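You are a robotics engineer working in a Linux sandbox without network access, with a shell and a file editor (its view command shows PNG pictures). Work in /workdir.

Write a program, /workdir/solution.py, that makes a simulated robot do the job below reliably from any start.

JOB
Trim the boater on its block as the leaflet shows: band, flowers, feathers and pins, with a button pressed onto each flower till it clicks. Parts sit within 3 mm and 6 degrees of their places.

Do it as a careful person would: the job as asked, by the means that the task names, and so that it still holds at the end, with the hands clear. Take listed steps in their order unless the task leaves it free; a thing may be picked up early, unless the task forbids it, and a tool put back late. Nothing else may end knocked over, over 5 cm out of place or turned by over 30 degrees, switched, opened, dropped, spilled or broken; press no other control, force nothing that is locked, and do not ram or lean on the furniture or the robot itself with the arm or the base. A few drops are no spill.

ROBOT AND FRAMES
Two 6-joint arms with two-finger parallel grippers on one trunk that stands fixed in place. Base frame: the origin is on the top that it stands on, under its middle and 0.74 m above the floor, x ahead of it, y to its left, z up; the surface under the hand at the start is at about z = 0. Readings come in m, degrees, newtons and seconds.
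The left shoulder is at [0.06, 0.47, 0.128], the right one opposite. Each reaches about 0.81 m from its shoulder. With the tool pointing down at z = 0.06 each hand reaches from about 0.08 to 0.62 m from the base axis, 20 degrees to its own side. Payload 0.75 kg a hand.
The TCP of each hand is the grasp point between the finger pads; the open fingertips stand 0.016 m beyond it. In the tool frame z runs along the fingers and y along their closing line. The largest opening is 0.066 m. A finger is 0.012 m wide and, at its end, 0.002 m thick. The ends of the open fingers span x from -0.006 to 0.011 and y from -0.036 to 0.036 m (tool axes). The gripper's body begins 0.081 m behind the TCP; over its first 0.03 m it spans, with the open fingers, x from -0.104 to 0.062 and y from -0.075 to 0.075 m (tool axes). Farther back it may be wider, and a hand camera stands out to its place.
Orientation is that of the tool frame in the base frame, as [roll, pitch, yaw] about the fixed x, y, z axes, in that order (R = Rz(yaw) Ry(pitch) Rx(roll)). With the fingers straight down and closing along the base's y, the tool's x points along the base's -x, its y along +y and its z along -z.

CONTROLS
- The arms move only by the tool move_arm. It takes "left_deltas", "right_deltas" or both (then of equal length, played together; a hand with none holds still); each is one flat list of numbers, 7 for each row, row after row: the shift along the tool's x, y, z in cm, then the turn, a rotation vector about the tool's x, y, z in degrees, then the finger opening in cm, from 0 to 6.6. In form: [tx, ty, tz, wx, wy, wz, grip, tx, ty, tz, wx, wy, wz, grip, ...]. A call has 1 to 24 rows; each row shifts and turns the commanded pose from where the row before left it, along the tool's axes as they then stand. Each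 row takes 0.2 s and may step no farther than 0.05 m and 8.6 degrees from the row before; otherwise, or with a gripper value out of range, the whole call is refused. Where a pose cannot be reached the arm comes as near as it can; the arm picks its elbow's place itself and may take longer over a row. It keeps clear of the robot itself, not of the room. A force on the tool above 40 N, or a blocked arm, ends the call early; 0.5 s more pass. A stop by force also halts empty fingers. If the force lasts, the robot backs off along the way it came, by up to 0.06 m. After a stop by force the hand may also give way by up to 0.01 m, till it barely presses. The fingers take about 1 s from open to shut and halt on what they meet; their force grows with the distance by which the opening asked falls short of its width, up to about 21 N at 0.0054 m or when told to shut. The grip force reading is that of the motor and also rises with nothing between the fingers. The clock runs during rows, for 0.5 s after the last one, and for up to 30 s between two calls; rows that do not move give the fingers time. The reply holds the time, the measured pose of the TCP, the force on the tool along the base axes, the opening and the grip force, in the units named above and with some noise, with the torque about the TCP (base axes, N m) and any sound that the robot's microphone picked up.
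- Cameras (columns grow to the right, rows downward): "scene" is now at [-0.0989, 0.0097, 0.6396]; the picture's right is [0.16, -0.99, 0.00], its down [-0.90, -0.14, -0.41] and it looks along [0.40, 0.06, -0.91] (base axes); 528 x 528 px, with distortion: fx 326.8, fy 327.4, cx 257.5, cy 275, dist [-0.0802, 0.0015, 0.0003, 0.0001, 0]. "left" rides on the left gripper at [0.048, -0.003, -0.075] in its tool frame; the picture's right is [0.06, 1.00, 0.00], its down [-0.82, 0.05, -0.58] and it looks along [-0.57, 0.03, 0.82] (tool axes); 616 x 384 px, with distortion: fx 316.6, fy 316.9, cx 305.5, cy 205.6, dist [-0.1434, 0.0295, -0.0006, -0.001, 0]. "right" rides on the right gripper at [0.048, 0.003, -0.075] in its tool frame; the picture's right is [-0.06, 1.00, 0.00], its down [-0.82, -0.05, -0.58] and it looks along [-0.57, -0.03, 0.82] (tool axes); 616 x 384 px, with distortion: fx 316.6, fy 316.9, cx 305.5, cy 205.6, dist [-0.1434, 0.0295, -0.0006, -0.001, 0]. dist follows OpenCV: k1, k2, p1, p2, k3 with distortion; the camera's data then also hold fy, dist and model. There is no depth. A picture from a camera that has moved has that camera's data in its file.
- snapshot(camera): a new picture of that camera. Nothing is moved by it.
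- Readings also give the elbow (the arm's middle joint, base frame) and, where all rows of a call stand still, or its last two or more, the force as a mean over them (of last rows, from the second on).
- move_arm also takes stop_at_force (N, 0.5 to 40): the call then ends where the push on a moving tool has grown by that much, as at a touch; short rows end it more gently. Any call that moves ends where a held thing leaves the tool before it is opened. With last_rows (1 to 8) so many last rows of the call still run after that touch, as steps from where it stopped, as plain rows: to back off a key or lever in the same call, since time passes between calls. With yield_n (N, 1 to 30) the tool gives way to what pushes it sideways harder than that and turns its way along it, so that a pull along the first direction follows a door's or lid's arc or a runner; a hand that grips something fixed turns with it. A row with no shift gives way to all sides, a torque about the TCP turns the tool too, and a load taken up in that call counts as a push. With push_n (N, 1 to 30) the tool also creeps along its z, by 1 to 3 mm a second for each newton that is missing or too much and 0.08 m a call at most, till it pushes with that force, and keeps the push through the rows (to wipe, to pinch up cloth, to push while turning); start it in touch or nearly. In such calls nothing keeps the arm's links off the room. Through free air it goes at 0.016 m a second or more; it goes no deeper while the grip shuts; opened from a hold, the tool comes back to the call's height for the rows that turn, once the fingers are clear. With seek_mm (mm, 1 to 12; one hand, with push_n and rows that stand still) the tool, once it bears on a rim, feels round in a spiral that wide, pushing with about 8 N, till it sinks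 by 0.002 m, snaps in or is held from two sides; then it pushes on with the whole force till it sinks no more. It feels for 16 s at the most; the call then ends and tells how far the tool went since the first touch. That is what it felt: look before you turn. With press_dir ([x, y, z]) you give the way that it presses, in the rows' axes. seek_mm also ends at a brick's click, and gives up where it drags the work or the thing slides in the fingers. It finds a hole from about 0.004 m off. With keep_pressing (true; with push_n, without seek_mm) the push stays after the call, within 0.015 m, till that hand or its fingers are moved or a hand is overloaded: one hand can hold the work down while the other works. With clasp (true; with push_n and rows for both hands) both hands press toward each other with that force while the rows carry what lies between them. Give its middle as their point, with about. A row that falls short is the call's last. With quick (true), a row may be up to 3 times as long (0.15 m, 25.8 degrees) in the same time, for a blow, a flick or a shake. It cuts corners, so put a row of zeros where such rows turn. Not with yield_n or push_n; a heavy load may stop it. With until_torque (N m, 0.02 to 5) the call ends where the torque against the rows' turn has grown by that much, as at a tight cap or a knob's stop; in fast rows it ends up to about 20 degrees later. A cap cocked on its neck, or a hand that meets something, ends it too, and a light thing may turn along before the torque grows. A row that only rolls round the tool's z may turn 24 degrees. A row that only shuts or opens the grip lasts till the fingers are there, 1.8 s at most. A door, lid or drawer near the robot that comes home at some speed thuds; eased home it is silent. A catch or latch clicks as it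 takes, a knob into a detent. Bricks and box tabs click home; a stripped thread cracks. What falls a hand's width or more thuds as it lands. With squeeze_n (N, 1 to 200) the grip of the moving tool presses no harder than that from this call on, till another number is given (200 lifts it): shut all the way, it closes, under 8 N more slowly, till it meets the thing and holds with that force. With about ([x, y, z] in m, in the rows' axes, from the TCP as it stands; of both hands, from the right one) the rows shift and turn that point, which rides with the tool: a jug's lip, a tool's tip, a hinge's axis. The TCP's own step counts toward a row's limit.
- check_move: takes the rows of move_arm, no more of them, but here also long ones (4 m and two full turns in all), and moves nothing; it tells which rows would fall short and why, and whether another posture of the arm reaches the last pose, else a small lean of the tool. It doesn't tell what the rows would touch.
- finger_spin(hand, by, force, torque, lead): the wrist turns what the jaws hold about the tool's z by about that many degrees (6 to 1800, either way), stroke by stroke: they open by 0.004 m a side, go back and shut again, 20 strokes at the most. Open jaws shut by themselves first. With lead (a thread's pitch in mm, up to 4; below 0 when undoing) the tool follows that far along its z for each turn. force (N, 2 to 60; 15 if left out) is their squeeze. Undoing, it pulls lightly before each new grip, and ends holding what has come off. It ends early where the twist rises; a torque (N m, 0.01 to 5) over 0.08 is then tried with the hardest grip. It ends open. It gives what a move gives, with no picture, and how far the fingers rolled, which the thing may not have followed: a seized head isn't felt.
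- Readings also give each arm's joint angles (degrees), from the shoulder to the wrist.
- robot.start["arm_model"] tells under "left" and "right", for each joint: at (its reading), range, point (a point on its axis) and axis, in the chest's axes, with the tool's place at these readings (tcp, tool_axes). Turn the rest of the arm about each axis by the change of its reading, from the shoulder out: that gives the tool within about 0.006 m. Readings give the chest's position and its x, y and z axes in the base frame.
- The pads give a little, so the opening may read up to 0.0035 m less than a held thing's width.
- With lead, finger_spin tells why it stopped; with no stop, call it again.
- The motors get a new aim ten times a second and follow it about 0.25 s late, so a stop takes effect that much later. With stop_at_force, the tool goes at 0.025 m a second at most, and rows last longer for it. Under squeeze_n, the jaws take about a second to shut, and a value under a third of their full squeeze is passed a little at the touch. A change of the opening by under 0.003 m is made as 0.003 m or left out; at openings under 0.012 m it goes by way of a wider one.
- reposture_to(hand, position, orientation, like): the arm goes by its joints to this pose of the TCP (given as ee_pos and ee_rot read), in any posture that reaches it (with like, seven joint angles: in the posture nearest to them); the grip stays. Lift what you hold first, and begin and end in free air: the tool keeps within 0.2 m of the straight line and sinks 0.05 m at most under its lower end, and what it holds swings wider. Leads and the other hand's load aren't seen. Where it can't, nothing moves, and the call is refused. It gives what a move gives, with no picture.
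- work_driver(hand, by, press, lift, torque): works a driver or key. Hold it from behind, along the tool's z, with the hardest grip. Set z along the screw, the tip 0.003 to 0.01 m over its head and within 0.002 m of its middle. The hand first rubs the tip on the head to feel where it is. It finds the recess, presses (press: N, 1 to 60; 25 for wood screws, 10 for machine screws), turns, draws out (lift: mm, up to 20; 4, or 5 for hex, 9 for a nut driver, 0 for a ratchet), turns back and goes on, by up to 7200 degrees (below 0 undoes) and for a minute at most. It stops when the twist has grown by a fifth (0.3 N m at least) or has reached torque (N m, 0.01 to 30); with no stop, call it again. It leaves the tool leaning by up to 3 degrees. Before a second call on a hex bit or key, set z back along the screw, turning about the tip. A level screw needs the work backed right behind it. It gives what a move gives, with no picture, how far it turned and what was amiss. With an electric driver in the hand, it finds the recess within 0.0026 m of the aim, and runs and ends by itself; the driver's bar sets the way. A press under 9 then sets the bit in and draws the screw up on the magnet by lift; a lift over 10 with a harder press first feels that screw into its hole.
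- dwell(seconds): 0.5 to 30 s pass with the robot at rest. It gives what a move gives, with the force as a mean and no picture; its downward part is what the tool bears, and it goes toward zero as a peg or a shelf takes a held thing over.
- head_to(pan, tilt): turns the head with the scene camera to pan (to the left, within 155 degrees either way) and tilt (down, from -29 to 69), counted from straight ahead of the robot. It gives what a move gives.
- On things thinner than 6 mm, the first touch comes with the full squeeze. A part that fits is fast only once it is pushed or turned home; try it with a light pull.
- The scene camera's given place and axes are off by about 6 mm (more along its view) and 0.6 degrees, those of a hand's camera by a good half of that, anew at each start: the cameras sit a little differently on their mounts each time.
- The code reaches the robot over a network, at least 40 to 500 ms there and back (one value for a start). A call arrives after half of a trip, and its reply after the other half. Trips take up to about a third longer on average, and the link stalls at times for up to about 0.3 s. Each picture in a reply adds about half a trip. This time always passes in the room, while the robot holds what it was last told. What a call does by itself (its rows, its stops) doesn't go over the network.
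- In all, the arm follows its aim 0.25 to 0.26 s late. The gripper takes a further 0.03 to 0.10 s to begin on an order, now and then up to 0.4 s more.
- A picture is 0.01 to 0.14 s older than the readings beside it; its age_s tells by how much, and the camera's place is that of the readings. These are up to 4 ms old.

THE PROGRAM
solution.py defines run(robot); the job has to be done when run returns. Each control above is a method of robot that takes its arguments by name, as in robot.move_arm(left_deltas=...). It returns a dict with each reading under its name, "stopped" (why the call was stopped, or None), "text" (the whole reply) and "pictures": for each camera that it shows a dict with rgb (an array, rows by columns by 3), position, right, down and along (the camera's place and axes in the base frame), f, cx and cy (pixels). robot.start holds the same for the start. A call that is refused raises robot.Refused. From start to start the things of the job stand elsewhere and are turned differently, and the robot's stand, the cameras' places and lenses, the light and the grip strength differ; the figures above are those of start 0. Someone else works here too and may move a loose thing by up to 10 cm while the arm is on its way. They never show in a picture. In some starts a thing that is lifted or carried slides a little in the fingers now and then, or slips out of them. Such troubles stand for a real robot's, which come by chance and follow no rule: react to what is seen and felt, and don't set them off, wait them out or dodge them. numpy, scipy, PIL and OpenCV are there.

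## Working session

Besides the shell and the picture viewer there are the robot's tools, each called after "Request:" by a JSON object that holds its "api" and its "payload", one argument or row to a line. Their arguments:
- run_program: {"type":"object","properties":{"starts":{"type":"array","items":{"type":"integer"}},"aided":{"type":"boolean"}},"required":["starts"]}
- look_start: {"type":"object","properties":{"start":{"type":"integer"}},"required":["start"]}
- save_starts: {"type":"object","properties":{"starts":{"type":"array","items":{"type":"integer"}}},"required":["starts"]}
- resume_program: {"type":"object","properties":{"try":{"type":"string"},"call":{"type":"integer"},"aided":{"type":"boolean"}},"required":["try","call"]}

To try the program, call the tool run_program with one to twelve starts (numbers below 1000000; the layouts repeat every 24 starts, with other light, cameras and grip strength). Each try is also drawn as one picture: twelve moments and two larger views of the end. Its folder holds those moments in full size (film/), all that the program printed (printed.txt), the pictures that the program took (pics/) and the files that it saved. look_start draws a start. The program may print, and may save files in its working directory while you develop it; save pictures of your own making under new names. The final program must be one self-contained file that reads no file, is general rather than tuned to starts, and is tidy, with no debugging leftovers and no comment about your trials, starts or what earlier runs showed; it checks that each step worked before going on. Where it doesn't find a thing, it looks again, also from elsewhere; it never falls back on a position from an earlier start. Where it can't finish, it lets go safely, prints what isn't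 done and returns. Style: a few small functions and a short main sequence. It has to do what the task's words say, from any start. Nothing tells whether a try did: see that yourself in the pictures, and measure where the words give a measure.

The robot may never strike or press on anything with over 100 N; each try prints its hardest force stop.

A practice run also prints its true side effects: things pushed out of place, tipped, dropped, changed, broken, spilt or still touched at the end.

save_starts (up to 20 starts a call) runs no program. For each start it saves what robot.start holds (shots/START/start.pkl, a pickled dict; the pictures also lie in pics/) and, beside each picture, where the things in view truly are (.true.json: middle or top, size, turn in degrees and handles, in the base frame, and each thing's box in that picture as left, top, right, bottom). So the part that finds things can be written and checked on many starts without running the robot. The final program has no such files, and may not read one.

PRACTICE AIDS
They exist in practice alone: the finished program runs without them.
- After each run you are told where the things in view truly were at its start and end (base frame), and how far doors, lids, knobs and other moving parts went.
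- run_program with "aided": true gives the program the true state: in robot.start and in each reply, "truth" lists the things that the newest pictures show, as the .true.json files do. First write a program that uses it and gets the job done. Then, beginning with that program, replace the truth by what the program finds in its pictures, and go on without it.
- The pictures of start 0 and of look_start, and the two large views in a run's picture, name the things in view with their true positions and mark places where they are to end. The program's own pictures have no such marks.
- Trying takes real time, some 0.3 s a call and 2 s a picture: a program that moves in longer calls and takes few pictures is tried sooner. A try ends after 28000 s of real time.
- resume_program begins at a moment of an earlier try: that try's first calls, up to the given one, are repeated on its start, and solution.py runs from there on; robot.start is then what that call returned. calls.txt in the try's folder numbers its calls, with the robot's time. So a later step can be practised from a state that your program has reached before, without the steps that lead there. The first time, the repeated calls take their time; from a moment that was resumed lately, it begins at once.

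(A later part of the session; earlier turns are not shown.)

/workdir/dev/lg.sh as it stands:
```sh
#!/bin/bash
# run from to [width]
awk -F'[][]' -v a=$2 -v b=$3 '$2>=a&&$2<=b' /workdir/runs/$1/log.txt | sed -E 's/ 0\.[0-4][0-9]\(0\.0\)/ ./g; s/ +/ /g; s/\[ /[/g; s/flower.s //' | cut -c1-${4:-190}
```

```bash
cd /workdir && echo 550; bash dev/lg.sh 071_start550 575 745 200 | grep -v "descend\|colour" | head -70; echo 604;  bash dev/lg.sh 071_start604 495 522 200 | head -14
```

```text
550
[576] hold r 0.80(0.3) . 0.80(0.5) . . 1.00(1.4) 0.96(1.1) red button [237.5 66.7 38.3] yaw -45.1 tilt 1.0 TRUE [232. 58. 45.] 161.0 1 | in hand [0.1 -0. 0.6 0.3 0.1 0.2] w16.4
[581] rest 0.84(0.3) . 0.85(0.3) 0.85(0.1) . 0.85(0.3) 1.00(0.6) red button [238.2 66.7 36.9] yaw 30.0 tilt 0.2 TRUE [232. 58. 45.] 161.0 0 off [-0.2 -0.6 0. -0. 0. 0. ]
[581] rest 0.84(0.3) . 0.85(0.3) 0.85(0.1) . 0.85(0.3) 1.00(0.6) . red flower [238. 67.3 24.9] yaw 18.0 tilt 0.2 TRUE [255. 89. 31.] 151.0 0 off [-0. 0. 0. 0. -0. -12.]
[581] let go hat [293. -30. 55.] -90.0 0 band [292. -36. 38.] -90.0 0
[581] PRINT red button set; base seen False
[583] rest 0.91(0.3) 0.86(0.4) 0.87(0.0) 0.84(0.1) 0.86(0.3) . red flower [237.7 67.3 24.9] yaw 30.3 tilt 0.3 TRUE [255. 89. 31.] 151.0 0 off [0. 0. 0. -0. -0. 0.]
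[588] rest 0.88(1.5) 0.69(1.1) 0.85(0.3) . 0.78(0.1) . red flower [237.3 66.7 24.6] yaw 42.3 tilt 0.2 TRUE [255. 89. 31.] 151.0 0 off [-0. -0. 0. -0. -0. 12.]
[594] rest 0.86(0.6) 0.86(0.4) 0.86(0.2) 0.79(0.2) 0.90(0.2) . red flower [237.4 66.6 24.4] yaw 42.2 tilt 0.1 TRUE [255. 89. 31.] 151.0 0 off [0. -0. -0. -0. -0. 12.]
[594] PRINT the red flower is not where it was; trying again
[597] rest 0.99(0.1) 0.91(0.5) 0.92(0.0) 0.80(0.0) 0.87(0.3) 0.96(1.0) red button [237.8 66.1 37.3] yaw 30.4 tilt 0.2 TRUE [232. 58. 45.] 161.0 0 off [0.2 -0.4 0.9 -0. -0. 0. ]
[597] inspected red button False
[597] GRIP red button left 0 1.1
[599] first l 0.85(0.3) 0.87(0.4) . . 0.83(0.3) 1.00(0.4) red button [237.6 66.1 37.5] yaw 30.3 tilt 0.1 TRUE [232. 58. 45.] 161.0 0
[599] GRIP red button left 0 1.8
[601] glance l 0.80(0.1) 0.81(0.2) . . 0.89(0.1) 1.00(0.1) red button [237.6 66.1 37.5] yaw 30.3 tilt 0.1 TRUE [232. 58. 45.] 161.0 0
[607] closed 17.0 [0.3 0. 0.8 0.2 0. 0.1]
[610] hold l 0.85(0.3) 0.83(0.4) . . 0.88(0.1) 1.00(0.7) red button [236.3 63.5 76.9] yaw -59.6 tilt 0.3 TRUE [231. 56. 84.] 161.0 0 | in hand [0.1 0. 0.7 0.2 0. 0.1] w17.0
[610] relay [125. -10.5 0. ]
[614] hold l 1.00(0.8) . 0.83(0.6) . . 1.00(0.4) red button [125.3 -10.5 32.5] yaw -90.2 tilt 0.6 TRUE [119. -18. 40.] 131.0 1 | in hand [0. 0. 0.7 0.2 0. 0.1] w17.0
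[618] hold l 1.00(0.1) . 0.86(0.2) . . 1.00(0.2) red button [124.8 -10. 13.2] yaw -90.1 tilt 0.2 TRUE [119. -18. 21.] 131.0 0 | in hand [0. 0.1 0.7 0.2 0. 0.1] w17.0
[621] hold l 1.00(0.0) . 0.83(0.3) . . 1.00(0.8) red button [124.7 -10.5 4.6] yaw -89.9 tilt 0.2 TRUE [119. -18. 12.] 131.0 0 | in hand [0.1 -0.2 0.7 0.2 0. 0.1] w17.0
[623] hold l 1.00(0.1) . 0.81(0.1) . . 0.94(0.7) red button [124.7 -10.1 1.6] yaw -89.9 tilt 0.2 TRUE [119. -18. 9.] 131.0 0 | in hand [0.1 -0. 0.7 0.2 0. 0.1] w17.0
[628] rest 1.00(0.3) . 0.85(0.4) . . 0.97(2.3) red button [125.4 -9.1 -0.6] yaw -90.0 tilt 0.0 TRUE [119. -16. 7.] 132.0 0 off 
[628] let go hat [293. -31. 55.] -90.0 0 band [292. -36. 38.] -90.0 0
[631] survey hath(297,-21) holh(382,270) eas0(450,-688) eas1(626,271) eas2(454,-182) redf(272,103) redb(124,-9) yelb(55,-136) pinb(118,-192) blub(305,-185)
[631] patch 1 [260. 100. 25.]
[631] trace red flower [260. 100. 20.] yaw 42.2 tilt 0.1 TRUE [255. 89. 31.] 151.0 0
[639] patch 3 [258. 98. 30.]
[639] recognised 0.92 [259.5 97.2 25.7] tilt 0
[639] EXAMINED red flower [259.5 97.2 25.7] yaw 31.2 tilt 0.1 TRUE [255. 89. 31.] 151.0 0
[639] GRIP red flower left 1 4.8
[641] first l 0.97(0.4) 0.98(0.0) 0.92(0.2) . 0.92(0.1) 0.89(1.6) red flower [259.5 98. 27. ] yaw 31.6 tilt 1.1 TRUE [255. 89. 31.] 151.0 0
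[641] GRIP red flower left 0 5.2
[644] first l 1.00(0.6) . . . 0.81(0.1) 0.94(2.7) red flower [259.6 96.8 24.8] yaw 31.3 tilt 0.6 TRUE [255. 89. 31.] 151.0 0
[644] GRIP red flower left 1 6.8
[647] first l 0.92(0.4) 0.91(0.2) 0.91(0.2) . 0.94(0.1) 0.90(0.1) red flower [259.6 96.7 24.9] yaw 31.3 tilt 0.4 TRUE [255. 89. 31.] 151.0 0
[649] glance l 0.89(0.4) 0.93(0.3) 0.90(0.1) . 0.96(0.0) 0.87(0.1) red flower [259.6 96.7 24.9] yaw 31.3 tilt 0.2 TRUE [255. 89. 31.] 151.0 0
[655] closed 42.5 [0.4 0. 1. 0.2 0.2 -0.3]
[658] hold l 1.00(0.0) 0.92(0.1) 1.00(0.1) . 0.92(0.2) 0.89(0.8) red flower [259.6 115.7 90.8] yaw -87.6 tilt 0.2 TRUE [255. 108. 97.] 152.0 0 | in hand [-0.1 -0. 0.8 -0. -0.2 -0. ] w42.5
[660] hold l 0.93(0.4) 0.91(0.1) 0.89(0.1) 1.00(0.0) 0.67(0.3) 0.90(0.6) red flower [237.8 65.8 78. ] yaw -29.9 tilt 0.8 TRUE [233. 58. 84.] -150.0 1 | in hand [-0.2 -0. 0.9 -0.3 0.3 -0.2] w42.5
[664] hold l 0.95(0.3) 0.85(0.1) 0.89(0.1) . 0.75(0.3) 0.86(0.5) red flower [236. 66.2 56.9] yaw -29.3 tilt 0.1 TRUE [231. 58. 63.] -150.0 0 | in hand [-0.2 -0. 1. -0.3 0.1 -0.3] w42.5
[670] hold l 0.98(0.3) 0.87(0.2) 0.91(0.1) . 0.83(0.1) 0.90(0.6) red flower [235.8 65.8 48.8] yaw -29.4 tilt 0.1 TRUE [231. 58. 55.] -150.0 0 | in hand [-0.3 -0. 1. -0.5 0.2 -0.3] w42.5
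[674] hold l 0.99(0.3) 0.87(0.3) 0.93(0.3) . 0.81(0.1) 0.90(0.5) red flower [237.2 65.6 33.8] yaw -29.0 tilt 0.6 TRUE [232. 58. 40.] -149.0 1 | in hand [-0.3 -0. 1. -0.2 0.2 -0.2] w42.5
[678] rest 0.99(0.4) 0.85(0.1) 0.86(0.1) . 0.84(0.3) 0.88(0.9) red flower [236.4 65.9 25.4] yaw 31.4 tilt 2.1 TRUE [232. 58. 31.] -149.0 0 off [-0.1 0.1 0.9 -1.7 -1.6 0.8]
[678] let go hat [293. -31. 55.] -90.0 0 band [292. -36. 38.] -90.0 0
[678] GRIP red button left 0 5.1
[680] first l 1.00(0.5) 0.85(0.3) . 0.91(0.5) . 0.84(0.5) 0.97(1.9) red button [125.4 -8.3 -0. ] yaw -0.0 tilt 0.0 TRUE [119. -16. 7.] 132.0 0
[680] GRIP red button left 0 4.8
[682] first l 0.98(0.5) . 0.89(0.4) 0.90(0.5) 1.00(0.6) 0.86(0.2) 0.97(0.2) red button [125.1 -8.5 -0. ] yaw 0.0 tilt 0.0 TRUE [119. -16. 7.] 132.0 0
[682] GRIP red button left 0 5.1
[684] first l 1.00(0.5) 0.86(0.2) 0.85(0.4) 0.84(0.2) 0.83(0.2) 0.87(0.0) 0.90(0.2) red button [125.1 -8.6 -0. ] yaw 0.0 tilt 0.0 TRUE [119. -16. 7.] 132.0 0
[686] glance l 1.00(0.1) 0.81(0.1) 0.80(0.3) 1.00(0.0) 0.91(0.2) . 0.93(0.1) red button [125.1 -8.6 -0.1] yaw 0.1 tilt 0.0 TRUE [119. -16. 7.] 132.0 0
[690] closed 16.7 [0.4 -0. 1.1 -0.3 -0.4 0. ]
[693] hold l 1.00(0.3) 0.95(0.2) 0.81(0.2) 0.83(0.0) 0.85(0.1) 0.88(0.0) 1.00(2.2) red button [123.7 -9. 65. ] yaw -59.8 tilt 0.4 TRUE [118. -16. 72.] 132.0 1 | in hand [0.3 -0.2 1.1 -0.3 -0.4 0. ] w1
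[695] hold l 1.00(0.7) 0.86(0.3) 0.88(0.2) 0.94(0.1) . 0.92(0.1) 0.90(1.8) red button [235.4 64.6 76.6] yaw -29.7 tilt 0.6 TRUE [231. 57. 83.] 162.0 1 | in hand [0.7 -0.4 1.3 -0.3 -0.4 0. ] w16.7
[699] hold l 1.00(0.2) 0.76(0.3) 0.89(0.1) 0.95(0.1) . 0.68(0.2) 0.83(1.3) red button [236.5 66.1 57.4] yaw -29.4 tilt 0.5 TRUE [232. 58. 64.] 163.0 0 | in hand [0.2 -0.2 1. -0.3 -0.4 0. ] w16.7
[704] hold l 1.00(0.2) 0.84(0.2) 0.92(0.1) 0.97(0.1) . 0.80(0.1) 1.00(1.5) red button [237. 66. 49.6] yaw -29.5 tilt 0.7 TRUE [232. 58. 57.] 162.0 1 | in hand [0.7 -0.2 1.3 -0.3 -0.4 0. ] w16.7
[708] hold l 1.00(0.4) 0.85(0.3) 0.90(0.0) 0.94(0.1) . 0.95(0.3) 0.90(2.5) red button [236.1 65.4 37.9] yaw -29.4 tilt 0.7 TRUE [232. 58. 45.] 163.0 1 | in hand [0.4 -0.4 1.1 -0.3 -0.4 0. ] w16.7
[713] rest 1.00(0.2) 0.89(0.1) 0.87(0.2) 0.94(0.0) . 0.85(0.1) 1.00(0.8) red button [237. 65.4 36.5] yaw 30.6 tilt 0.3 TRUE [232. 58. 45.] 164.0 0 off [-0.1 -0.7 -0.2 -0. -0. 0. ]
[713] rest 1.00(0.2) 0.89(0.1) 0.87(0.2) 0.94(0.0) . 0.85(0.1) 1.00(0.8) 0.95(0.8) red flower [236.8 65.9 25.5] yaw 31.0 tilt 1.7 TRUE [232. 58. 31.] -149.0 0 off [-0. -0.2 0.8 -1.5 -1.2 0.4]
[713] let go hat [293. -30. 55.] -90.0 0 band [292. -36. 38.] -90.0 0
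[713] PRINT red button set; base seen True
[716] glance l 1.00(0.2) 0.93(0.3) 0.90(0.0) 0.95(0.1) . 0.93(0.1) 1.00(0.1) red button [237.1 65.3 36.4] yaw 30.6 tilt 0.2 TRUE [232. 58. 45.] 164.0 0
[724] !! move_arm heard: snap
[725] pressed
[727] rest 1.00(1.3) 0.50(0.0) 0.87(0.9) 0.89(0.8) 0.83(0.2) 0.84(0.4) yellow flower [200. 10.8 24.6] yaw 30.6 tilt 1.5 TRUE [195. 3. 31.] 150.0 0 off [-0.3 0. 0.1 -1.1 -1.1 -0.5]
[727] inspected yellow flower True
[727] GRIP yellow button right 0 3.9
[732] first r 1.00(1.4) . . . . . 0.93(1.3) 1.00(1.2) yellow button [56.8 -137.1 -0. ] yaw 0.0 tilt 0.0 TRUE [50. -144. 7.] -75.0 0
[732] GRIP yellow button right 0 3.3
604
[495] glance l 1.00(1.0) 0.90(1.1) . 1.00(0.3) . 0.77(0.5) 1.00(1.2) pink button [245.1 81.5 37.4] yaw 32.5 tilt 0.1 TRUE [248. 81. 45.] 18.0 0
[500] descend left -0.2 [0.1 -0.1 0.2 0.5 -0.5 0.2] [1.1, 0.6, 1.7]
[502] !! move_arm heard: snap
[503] pressed
[503] inspected blue flower False
[507] glance l 0.85(0.3) 0.89(0.7) 0.80(0.3) . 0.85(0.2) . blue flower [283.5 27.8 25.4] yaw -143.1 tilt 1.4 TRUE [304. -8. 31.] -28.0 10
[509] glance l 0.81(0.3) 0.86(0.3) 0.86(0.1) . 0.86(0.0) . blue flower [283.5 27.9 25.4] yaw -143.2 tilt 1.5 TRUE [304. -8. 31.] -28.0 10
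[516] descend left 5.1 [0.2 -1.9 -5. 1.1 0.3 -0.1] [1.3, -1.8, 9.3]
[519] PRINT the fingers missed the blue flower; trying again
[520] inspected blue flower False
```

```bash
cd /workdir && cat dev/mk.sh && diff -ru dev/src_070 src; wc -l src/*.py
```

```text
#!/bin/bash
# development build; "final" leaves the hooks out
cd /workdir
python3 - "$@" <<'P'
import glob,sys
text='\n\n\n'.join(open(f).read().strip('\n') for f in sorted(glob.glob('src/[a-z]_*.py')))+'\n'
for extra in sys.argv[1:]:
    if extra!='final': text+='\n'+open(extra).read()
if 'final' not in sys.argv: text+=open('dev/hook.py').read()
open('solution.py','w').write(text)
P
diff -ru dev/src_070/f_parts.py src/f_parts.py
--- dev/src_070/f_parts.py	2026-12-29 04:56:10.362506053 +0000
+++ src/f_parts.py	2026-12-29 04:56:10.399039189 +0000
@@ -111,6 +111,10 @@
     def goal(self):
         return self.seat.pose() @ self.spot
 
+    def awaited(self):
+        """Whether its place is ready for it: a button needs its flower on the peg."""
+        return not self.base or self.base.carrier is self.seat
+
     def holder(self):
         return self.carrier if isinstance(self.carrier, Arm) else None
 
@@ -135,7 +139,7 @@
         """Whether its foot and its middle are in place, with a margin for what the cameras cannot tell.
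         The more often it was set and the more it carries, the less another try is worth. A flower's lean
         is mostly an effect of its shadow, and its button presses it flat."""
-        if self.carrier is not self.seat:
+        if self.carrier is not self.seat or not self.awaited():
             return False
         off = inv(self.goal()) @ self.pose()
         points = np.outer((0, 0.5), (0, 0, np.ptp(self.cloud[:, 2]) + 2 * self.kind.tip))
diff -ru dev/src_070/h_work.py src/h_work.py
--- dev/src_070/h_work.py	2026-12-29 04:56:10.362724093 +0000
+++ src/h_work.py	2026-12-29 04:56:10.401779701 +0000
@@ -342,7 +342,7 @@
 
 
 def let_go(arm, part, T, seat):
-    """Ease the fingers off a part that should now come to the pose T on its seat, and check it."""
+    """Ease the fingers off a part that should now come to the pose T on its seat; check it, and its base."""
     if part.grip.squeeze > 4:
         arm.grip(0, squeeze_n=2)
     arm.grip(min(part.grip.opening, arm.width + 12))
@@ -351,7 +351,10 @@
     nudged(part.cell)
     back_off(arm, 60)
     if part.kind is not KINDS['feather']:
-        part.seen = at_rest(take_bearings(arm, part)[0], part, 0.5)
+        view = take_bearings(arm, part)[0]
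+        part.seen = at_rest(view, part, 0.5)
+        if seat and part.base:
+            part.base.seen = at_rest(view, part.base, part.base.kind.proof)
 
 
 def straighten(part):
@@ -406,7 +409,7 @@
     arm, settings = part.holder(), ways_to_set(part)
     way, best = next((way, best) for way, best in zip(settings, onward(part, settings))
                      if way.arm is arm and way.grip is part.grip)
-    if way.cost <= min(best.cost + 2, HOPELESS) and not part.fumbled:
+    if way.cost <= min(best.cost + 2, HOPELESS) and part.awaited() and not part.fumbled:
         spot = part.spot @ way.tool @ inv(part.grip.tool)
         aim = spot @ turn('z', -part.kind.twist)
         lower(arm, part, lambda: part.seat.pose() @ aim, part.kind.entry, part.kind.drop)
@@ -483,7 +486,8 @@
         return inspect if part.carrier else examine
     if not part.sits():
         return straighten if part.kind.rights and part.sits(10, 45) else pick
-    return press if part.base else None
+    if part.base:
+        return press if part.base.seen else lambda part: inspect(part.base)
 
 
 def attach(part):
@@ -493,7 +497,9 @@
         try:
             if failed:
                 recover(part)
-            if part.base and (failed or not attempt) and not part.holder() and not attach(part.base):
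+            if part.base and (failed or not attempt):
+                part.base.seen = False
+            if part.base and not (part.carrier or part.base.seen or attach(part.base)):
                 break
             step, failed = next_step(part, part.base and part.cell.clicks > clicks), False
             if step is None:
   110 src/a_geom.py
   219 src/b_vision.py
   156 src/c_shapes.py
   341 src/d_arm.py
   196 src/e_survey.py
   170 src/f_parts.py
   130 src/f_strays.py
   150 src/g_plan.py
   554 src/h_work.py
  2026 total
```

```bash
cd /workdir && cat src/h_work.py
```

```text
# ---------------------------------------------------------------- looking

IN_HAND = np.array([1.5, 0.5, 1.5, 2, 4, 2])      # spread of a part's pose about the pads
SLIDE = np.array([5, 0.5, 5, 2, 10, 2])           # what it may slide on the way
SIGHT = PADS @ turn('y', -28)                     # its z is the camera's line of sight to the pads


def survey(cell, view):
    """Search a view for whatever is not located. The head's view renews what lies on the table."""
    search, hat, holder = Survey(cell, view), cell['hat'], cell['holder']
    loose = [t for t in cell.things.values() if isinstance(t, Part) and t.kind.search and not t.carrier]
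    if view.camera is None:
        for thing in [part for part in loose if not part.known] + [holder]:
            thing.forget()
        if not hat.located() or cell.see(view, hat) < 0.5:
            hat.forget()
    for thing, find in ((hat, search.hat), (holder, search.holder)):
        if not thing.located():
            find(thing)
    if hat.located():
        for easel in [t for t in cell.things.values() if t.shape is EASEL and cell.room is None]:
            search.easel(easel)
        for part in loose:
            if not part.located():
                part.kind.search(search, part)
        if view.camera is None:
            cell.room = search.room()


def all_views(cell):
    """Views of the table: from the head, then from the hands, round the hat and farther out."""
    for pan in (0, 35, -35, 0):
        yield cell.snapshot(pan)
    for radius, tilt in ((130, 30), (280, 0)) if cell['hat'].located() else ():
        for angle in (180, 240, 290, 340, 120, 70, 20):
            point = place(cell['hat'].pose() @ turn('z', angle) @ shift(radius))
            try:
                yield view_from(cell.arms, point, 260, angle + 180, tilt)
            except Trouble:
                continue


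def find(thing):
    for view in all_views(thing.cell):
        survey(thing.cell, view)
        if isinstance(thing, Part) and thing.lost is not None and (0 < thing.troubles < 5 or not thing.located()):
            trace(view, thing)
        if thing.located():
            return
    raise Trouble(f'the {thing.name} is not to be seen')


def align(arm, view, least):
    """Learn an arm's errors from its camera's view of its own fingertips and of the bare hat; say if that
    worked. The brim fits from any side, so the pegs are sought over all likely turns about its axis."""
    def share(doubt, least):
        belief.mean = start + doubt * lever / np.sqrt(slope @ lever)
        return cell.see(view, hat, least)

    cell, belief, hat = arm.cell, arm.belief, arm.cell['hat']
    covers, view.covers = view.covers, []
    fit(belief, view, finger_shape(arm.width), arm.pose, 0.6)
    view.covers, slope = covers, belief.slope(lambda: inv(view.pose()) @ hat.pose())[1][5]
    start, lever = belief.mean, belief.cov @ slope
    if share(max(np.arange(-3.5, 3.6, 0.7), key=lambda doubt: share(doubt, 2) - abs(doubt) / 100), least) < least:
        belief.mean = start
    return belief.mean is not start


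def calibrate(arm):
    """Look at the hat from one side after another till three views have fitted. The fingertips are surest
    to be found when they are close together."""
    middle, fitted = place(arm.cell['hat'].pose()) + (0, 0, 35), 0
    for yaw, tilt, distance, opening, least in ((-50, 15, 300, 26, 0.85), (10, 10, 270, 50, 0.85),
                                                (-100, 30, 250, 66, 0.85), (-50, 15, 300, 66, 0.75),
                                                (10, 15, 300, 66, 0.6), (-80, 30, 280, 66, 0.6)):
        fitted += align(arm, view_from([arm], middle, distance, yaw * SIDE[arm.side], tilt, opening), least)
        if fitted == 3:
            return


def see_hat(view, part):
    """Find the hat by its brim and bare pegs, then by the other parts on it, the plainest first."""
    cell, hat = part.cell, part.cell['hat']
    hat.shape = hat_shape(peg for colour, peg in PEGS.items() if cell[f'{colour} flower'].carrier is not hat)
    marks = [t for t in cell.things.values() if t.carrier is hat and t is not part and t.kind.period]
    marks.sort(key=lambda t: (t is cell['band'], norm(view.project([place(t.pose())]) - view.size * (0.5, 0.3))))
    return max(cell.see(view, thing, 0.55) for thing in [hat] + marks)


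def take_bearings(arm, part):
    """A picture, in which the hat and the other parts on it are found; say how well they showed."""
    view = arm.snapshot()
    return view, see_hat(view, part)


def glance(arm, part, least=0.45):
    """Refine the belief with a picture of a part; say if it showed."""
    return arm.cell.see(take_bearings(arm, part)[0], part, least) >= least


def check_hold(arm, part):
    """See how a part sits in the fingers, as it may have slid; say if the hat showed too."""
    if not holds(arm, part.grip):
        raise Trouble(f'the {part.name} has slipped')
    if part.grip.lean or part.kind.tip and not part.grip.sets:
        return False
    belief, (view, bearings) = part.belief, take_bearings(arm, part)
    view.pose = lambda: arm.pose() @ SIGHT @ from_step(belief['illusion']) @ inv(SIGHT) @ arm.mount()

    def refit(sigma, keep, least):
        belief.fade('illusion', (0, 0, part.kind.illusion, 5 * part.slim, 5 * part.slim, 0))
        before = belief.mean.copy(), belief.cov.copy()
        belief.fade(part.name, part.spread(sigma), keep)
        share = arm.cell.see(view, part, least)
        if share < least:
            belief.mean, belief.cov = before
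        return share

    share = refit(IN_HAND, 0.7, 0.7)
    clearly = max(0.6, share + 0.15)
    if share < 0.7 and not (part.grip.sets and refit(SLIDE, 0, clearly) >= clearly):
        refit(IN_HAND, 0.7, 0.45)
    return bearings > 0.4


def check_colour(view, flower):
    """Sunlight bleaches the pale flowers, so from the head one may have been taken for another."""
    search, top = Survey(flower.cell, view), apply(flower.pose(), FLOWER_FACE)
    shares = {flower.cell[f'{colour} flower']: search.share(search.like(colour, 0), top) for colour in PEGS}
    other = max(shares, key=shares.get)
    if shares[other] > 2 * shares[flower] + 0.1 and not other.carrier:
        other.put(flower.pose(), standing(3, 3))
        other.known = True
        raise Gone(flower)


def neighbours(part, distance):
    """The other loose parts within that distance."""
    return [t for t in part.cell.things.values() if isinstance(t, Part) and t is not part and t.located()
            and not t.carrier and norm(place(t.pose() - part.pose())) < distance]


def first_look(arm, part):
    """Make sure of a part, and of what stands close by it, before reaching for it. In the holder it
    may be hidden by its neighbour, which then shows that nothing has moved."""
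    cell, view = arm.cell, arm.snapshot()
    see_hat(view, part)
    if part.carrier is cell['holder']:
        cell.see(view, part.carrier, 0.55)
        row = [t for t in cell.things.values() if t.carrier is part.carrier and t.kind is part.kind]
        share = max(cell.see(view, t) for t in row[::-1])
    elif not part.stands():
        share = cell.see(view, part)
    else:
        yaws = {360: (-12, -6, 0, 6, 12), 60: (0, 20, 40), 0: (0,)}[part.kind.period]
        share = cell.match(view, part, part.pose() @ turn('z', yaws), standing(5, 20 / len(yaws)))
    if share < 0.5:
        raise Gone(part)
    if part.kind is KINDS['flower'] and part.stands():
        check_colour(view, part)
    for other in neighbours(part, 90):
        cell.see(view, other, 0.6)


def at_rest(view, part, least):
    """Find a part near where it was let go; say if it showed. Flowers and feathers may have spun, and
    a feather may lean to its curved side."""
    T, seat, shares = part.spot if part.carrier is part.seat else part.local(), part.carrier, []
    spins = turn('z', sorted(range(-180, 180, 20), key=abs))
    guesses = (np.vstack(T @ spins[:, None] @ turn('x', (0, -4.3))) if part.kind is KINDS['feather'] else
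               T @ turn('z', range(-24, 30, 12)) if part.kind is KINDS['flower'] else [T])
    for guess in guesses:
        part.rest(guess, seat)
        shares.append(part.cell.see(view, part, 2) - len(shares) / 500)
    part.rest(guesses[np.argmax(shares)], seat)
    return part.cell.see(view, part, least) >= least


def views_of(part, arms):
    """Close views of a part, from one side after another. A feather's twist shows best from high
    above its outer face."""
    cell, middle = part.cell, apply(part.pose(), part.cloud).mean(0) if not part.carrier else place(part.pose())
    inward = np.degrees(np.arctan2(*(place(cell['hat'].pose()) - middle)[1::-1]))
    (yaw, tilt, distance), eyes = (-40, 30, 270) if part is cell['band'] else (inward / 4, 30, 190), []
    if part.kind is KINDS['feather'] and part.carrier is part.seat:
        middle, yaw, tilt = part.mark(part.goal()), heading(part.goal()) + 90, 15
    nudged(cell)
    for aside in (0, 50, -50):
        view = view_from(arms, middle, distance, yaw + aside, tilt, shunned=eyes)
        eyes.append(place(view.pose()))
        see_hat(view, part)
        yield view


def examine(part):
    """Find out from three sides how a part lies that has gone astray."""
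    views, arms, T = [part.cell.snapshot()] if part.shape is BAND else [], list(part.cell.arms), part.pose()
    for view in views_of(part, arms):
        view.pose, arms[:] = view.pose().copy, [view.camera]
        views.append(view)
    part.forget()
    share, found = identify(views, part, T)
    part.put(found, part.spread(np.array([2, 2, 2, 3, 3, 3])))
    if share < 0.55:
        part.put(T, SLIDE)
        raise Gone(part)
    if part.stands():
        part.put(shift(*found[:2, 3]) @ turn('z', heading(found)), standing(2, 3))
    part.seen = True


def inspect(part):
    """Make sure of a part on the hat or in the holder. Once the buttons are on, a flower that does
    not show cannot be set anew, so it is only noted."""
    cell = part.cell
    for view in views_of(part, cell.arms):
        if part.carrier is cell['holder']:
            cell.match(view, part.carrier, part.carrier.pose() @ turn('z', (0, -4, 4)), standing(5, 3))
        part.seen = at_rest(view, part, part.kind.proof if part.carrier is part.seat else 0.6)
        part.unsure = not part.seen
        if part.seen:
            return
    if part.kind is not KINDS['flower'] or cell.clicks < len(PEGS):
        raise Gone(part)
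    part.rest(part.spot, part.seat)
    part.seen = True


class Gone(Trouble):
    """A part is not where it was believed to be."""

    def __init__(self, part):
        super().__init__(f'the {part.name} is not where it was')
        holder = part.cell['holder']
        part.cell.doubts.append(part.mark(part.pose()))
        if part.carrier is part.seat or part.troubles > 1:
            part.stray()
        (holder if part.carrier is holder and part.troubles < 3 else part).forget()


# ---------------------------------------------------------------- handling

def holds(arm, grip):
    return 0.45 * grip.width < arm.width + 1 < grip.width + 5


def back_off(arm, way=STANDOFF):
    arm.line(arm.pose() @ shift(0, 0, -10), 4, rest=0, push=0)
    arm.line(arm.pose() @ shift(0, 0, 10 - way), 15)


def close_on(arm, part, grip, tool, pose=None):
    """From the standoff, bring the fingers round a part, or round another pose of it, and shut them."""
    def target(back=0):
        return (pose or part.pose)() @ tool @ shift(0, 0, -back)

    arm.line(target(24), 12)
    if not glance(arm, part, 0.35) and not pose:
        back_off(arm)
        raise Gone(part)
    there = arm.descend(target(), within=0.8, along=target()[:3, 2]) < 4
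    if there:
        arm.grip(0, squeeze_n=grip.squeeze)
    if not (there and holds(arm, grip)):
        arm.grip(grip.opening)
        back_off(arm)
        raise Trouble(f'the fingers missed the {part.name}')
    held = inv(arm.pose()) @ target() @ inv(grip.tool)
    held[1, 3] -= (held @ grip.tool @ PADS)[1, 3]
    part.grip, part.fumbled = grip, False
    part.put(held, part.spread(IN_HAND), arm, PADS)


def pick(part):
    """Take a part up. A button that overlaps another one has been counted twice."""
    rest, seen = onward(part, ways_to_set(part)), None
    for _ in range(3):
        for double in neighbours(part, 15.5) if part.base else ():
            double.forget()
        _, arm, grip, tool = choose_grip(part, rest)
        standoff = part.pose() @ tool @ shift(0, 0, -STANDOFF)
        if arm is seen and norm(to_step(inv(arm.pose()) @ standoff)) < 25:
            break
        arm.other().park()
        arm.opening = grip.opening
        arm.travel(standoff)
        first_look(arm, part)
        seen = arm
    arm.opening, seated = grip.opening, part.carrier
    close_on(arm, part, grip, tool)
    if seated:
        arm.line(shift(0, 0, part.kind.entry + 5) @ arm.pose(), 4, push=0)
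        arm.line(shift(0, 0, 30) @ arm.pose())
    else:
        back_off(arm)
    check_hold(arm, part)


def lower(arm, part, goal, entry, drop):
    """Bring a held part to `drop` above goal(); it slips into something for the last `entry` millimetres.
    If it lands on the rim, it is lifted and tried a little aside."""
    def tool(height, aside=(0, 0)):
        T = shift(0, 0, height) @ goal() @ inv(part.local())
        sight = turn('z', heading(T @ SIGHT @ turn('y', -90)))
        return shift(*sight[:2, :2] @ aside) @ T

    def reach(height, within, stride=6, patience=20):
        tip = apply(part.local(), [(0, 0, part.kind.tip)])[0]
        left = arm.descend(tool(height, aside), tip, within, 2 if height > drop else 1.2, stride, patience=patience)
        if height < entry:
            nudged(part.cell)
        look(height)
        return left < 4

    def look(height):
        if not check_hold(arm, part) and height > entry > 0:
            find(part.cell['hat'])
            raise Trouble('the hat was not where it was believed')

    arm.other().park()
    arm.travel(tool(entry + 35))
    nudged(part.cell)
    look(entry + 35)
    stages = [height for height in (22, 8) if drop + 3 < height < entry - 10] + [drop]
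    for *aside, patience in part.kind.tries:
        reach(entry + 11, 2, 12)
        arrived = reach(entry + 4, 0.5) and all(reach(height, 1.2, 6, patience) for height in stages)
        off = place(part.pose() - goal())
        if not entry or arrived and off[2] < drop + 3.5 and (norm(off[:2]) < 4 or part.kind.tip):
            return
        arm.line(shift(0, 0, max(tool(entry + 18)[2, 3] - arm.pose()[2, 3], 5)) @ arm.pose(), 4, push=0)
        check_hold(arm, part)
    part.fumbled = not part.kind.tip
    raise Trouble(f'the {part.name} does not go home')


def nudged(cell):
    """Allow for what a touch may move the hat and its band."""
    cell.belief.loosen('hat', (0.7, 0.7, 0.1, 0.1, 0.1, 1))
    cell.belief.loosen('band', (0.7, 0.7, 0, 0, 0, 1))


def let_go(arm, part, T, seat):
    """Ease the fingers off a part that should now come to the pose T on its seat; check it, and its base."""
    if part.grip.squeeze > 4:
        arm.grip(0, squeeze_n=2)
    arm.grip(min(part.grip.opening, arm.width + 12))
    part.rest(T, seat)
    part.settings, part.seen = part.settings + (seat is part.seat), False
    nudged(part.cell)
    back_off(arm, 60)
    if part.kind is not KINDS['feather']:
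        view = take_bearings(arm, part)[0]
        part.seen = at_rest(view, part, 0.5)
        if seat and part.base:
            part.base.seen = at_rest(view, part.base, part.base.kind.proof)


def straighten(part):
    """Line up a part that is twisted or leans in its place. A pinch where it should be does that,
    but a flower is taken as it lies and turned on its peg."""
    flower = part.kind is KINDS['flower']
    start = part.pose if flower else part.goal
    ways = ways_to_hold(part, np.array([[start()], [part.goal()]]), 1, part.cell.arms, part.kind.rights)
    _, arm, grip, tool = cheapest(ways, f'straighten the {part.name}')
    arm.other().park()
    arm.opening = grip.opening
    arm.travel(start() @ tool @ shift(0, 0, -STANDOFF))
    glance(arm, part)
    close_on(arm, part, grip, tool, start)
    if flower:
        for _ in range(2):
            check_hold(arm, part)
            arm.line(part.goal() @ tool @ inv(part.local() @ grip.tool), 2, push=0)
    elif grip.sets:
        arm.line(shift(0, 0, 2) @ arm.pose(), 2, push=0)
        check_hold(arm, part)
        arm.descend(part.goal() @ inv(part.local()), place(part.local()), 0.5, 1.5)
    let_go(arm, part, part.spot, part.seat)


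def hand_over(giver, part):
    giver.other().park()
    _, taker, grip, meeting = choose_meeting(giver, part)
    giver.travel(meeting @ inv(part.local()))
    check_hold(giver, part)
    taker.opening = grip.opening + 25
    taker.travel(part.pose() @ grip.tool @ shift(0, 0, -STANDOFF))
    if not glance(taker, part):
        part.belief.loosen(part.name, np.maximum(SLIDE, 4))
        if not glance(taker, part):
            raise Trouble(f'the {taker.side} hand does not see the {part.name}')
    taker.opening = grip.opening
    close_on(taker, part, grip, grip.tool)
    giver.grip(giver.width + 20)
    back_off(giver)


def set_down(arm, part):
    spot = choose_relay(arm, part)
    lower(arm, part, lambda: spot, 0, 1.5)
    let_go(arm, part, spot, None)
    part.seen &= not part.grip.lean


def deliver(part):
    """Put a held part in its place, or pass it on toward a better grip."""
    arm, settings = part.holder(), ways_to_set(part)
    way, best = next((way, best) for way, best in zip(settings, onward(part, settings))
                     if way.arm is arm and way.grip is part.grip)
    if way.cost <= min(best.cost + 2, HOPELESS) and part.awaited() and not part.fumbled:
        spot = part.spot @ way.tool @ inv(part.grip.tool)
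        aim = spot @ turn('z', -part.kind.twist)
        lower(arm, part, lambda: part.seat.pose() @ aim, part.kind.entry, part.kind.drop)
        let_go(arm, part, spot, part.seat)
    elif part.kind.tip and not part.grip.lean:
        hand_over(arm, part)
    else:
        set_down(arm, part)


def press(button):
    """Give a button short pushes with the shut fingertips, each harder than the last, till it clicks."""
    cell, choices = button.cell, []
    tips = shift(3, 0, 16)
    tilts = np.repeat((0, 12, 24), 12)
    tools = np.array([hand_pose((0, 0, BUTTON_TOP), 30 * k, tilt) @ inv(tips) for k, tilt in enumerate(tilts)])
    for arm in cell.arms:
        poses = np.array([shift(0, 0, height) @ button.goal() @ tools for height in (0, 40)])
        costs = strain(arm, poses, 0, cell.bodies(*cell.arms, button)).max(0) + tilts / 8
        choices.append(Choice(costs.min(), arm, None, tools[costs.argmin()]))
    _, arm, _, tool = cheapest(choices, f'press the {button.name}')
    arm.other().park()
    arm.opening = 0
    arm.travel(shift(0, 0, 30) @ button.goal() @ tool)
    arm.grip(0, squeeze_n=200)
    glance(arm, button)
    arm.descend(shift(0, 0, 3) @ button.goal() @ tool, place(tips))
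    start, clicks = arm.aim(button.goal() @ tool), cell.clicks
    for force in (24, 30, 37):
        arm.follow([start] * 5, push=(10, force, force, force, 0), rest=0)
        if cell.clicks > clicks:
            break
    arm.line(shift(0, 0, 40) @ arm.pose(), 5, push=0)
    nudged(cell)
    if cell.clicks == clicks:
        raise Trouble(f'the {button.name} did not click')


# ---------------------------------------------------------------- the job

def recover(part):
    """After a trouble: note if a part was lost, trust it no more unseen, and get the hands clear."""
    arm = part.holder()
    if arm:
        arm.grip(0, squeeze_n=part.grip.squeeze)
    if arm and not holds(arm, part.grip):
        part.stray()
        if norm(place(part.pose() - part.goal())) < 70:
            part.rest(part.spot, part.seat)
        else:
            part.forget()
    elif part.located() and not part.carrier:
        if part.troubles > 1:
            part.cell.doubts += [part.mark(part.pose())] * (part.lost is None or part.troubles > 3)
            part.stray()
        part.forget()
    part.seen = False
    for arm in part.cell.arms:
        if arm.pose()[2, 3] < 150:
            arm.line(shift(0, 0, min(170 - arm.pose()[2, 3], 90)) @ arm.pose(), 6, push=0)


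def next_step(part, clicked):
    """What brings a part nearer to being attached, or None if it is."""
    if not part.cell['hat'].located():
        return lambda part: find(part.cell['hat'])
    if part.holder():
        return deliver
    if clicked:
        return None
    if not part.located():
        return find
    if not part.seen and (part.carrier or part.lost is not None):
        return inspect if part.carrier else examine
    if not part.sits():
        return straighten if part.kind.rights and part.sits(10, 45) else pick
    if part.base:
        return press if part.base.seen else lambda part: inspect(part.base)


def attach(part):
    """Bring a part to its place from wherever it is; say whether that worked."""
    clicks, failed, part.seen = part.cell.clicks, False, False
    for attempt in range(40):
        try:
            if failed:
                recover(part)
            if part.base and (failed or not attempt):
                part.base.seen = False
            if part.base and not (part.carrier or part.base.seen or attach(part.base)):
                break
            step, failed = next_step(part, part.base and part.cell.clicks > clicks), False
            if step is None:
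                return True
            step(part)
        except (Trouble, part.cell.robot.Refused) as trouble:
            print(f'{trouble}; trying again')
            part.troubles, failed = part.troubles + 1, True
            if part.troubles > 7:
                break
    return False


def trim(todo, last):
    """Attach the parts in their order, and go over the last ones again till none needs a hand.
    What stays in `todo` is not done."""
    for _ in range(5):
        settings = [part.settings for part in last]
        while todo and attach(todo[0]):
            todo.pop(0)
        if todo or settings == [part.settings for part in last]:
            return
        todo += last


def withdraw(arm):
    """Leave what a hand still holds on the table, and get the hand clear."""
    with suppress(Trouble, arm.cell.robot.Refused):
        if arm.load():
            set_down(arm, arm.load())
    with suppress(Trouble, arm.cell.robot.Refused):
        arm.opening = arm.opening if arm.load() else 66
        arm.park()


def run(robot):
    cell = Cell(robot)
    first, last = leaflet(cell)
    todo = first + last
    try:
        find(cell['hat'])
        for arm in cell.arms[::-1]:
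            calibrate(arm)
        survey(cell, cell.snapshot())
        trim(todo, last)
    except (Trouble, robot.Refused) as trouble:
        print(trouble)
    for arm in cell.arms:
        withdraw(arm)
    undone = [part.name for part in first + last if part in todo or part in last and part.unsure]
    undone += ['a button has popped off'] * (not todo and cell.clicks < len(PEGS))
    print('Not done or not confirmed: ' + ', '.join(dict.fromkeys(undone)) if undone else 'The boater is trimmed.')
```

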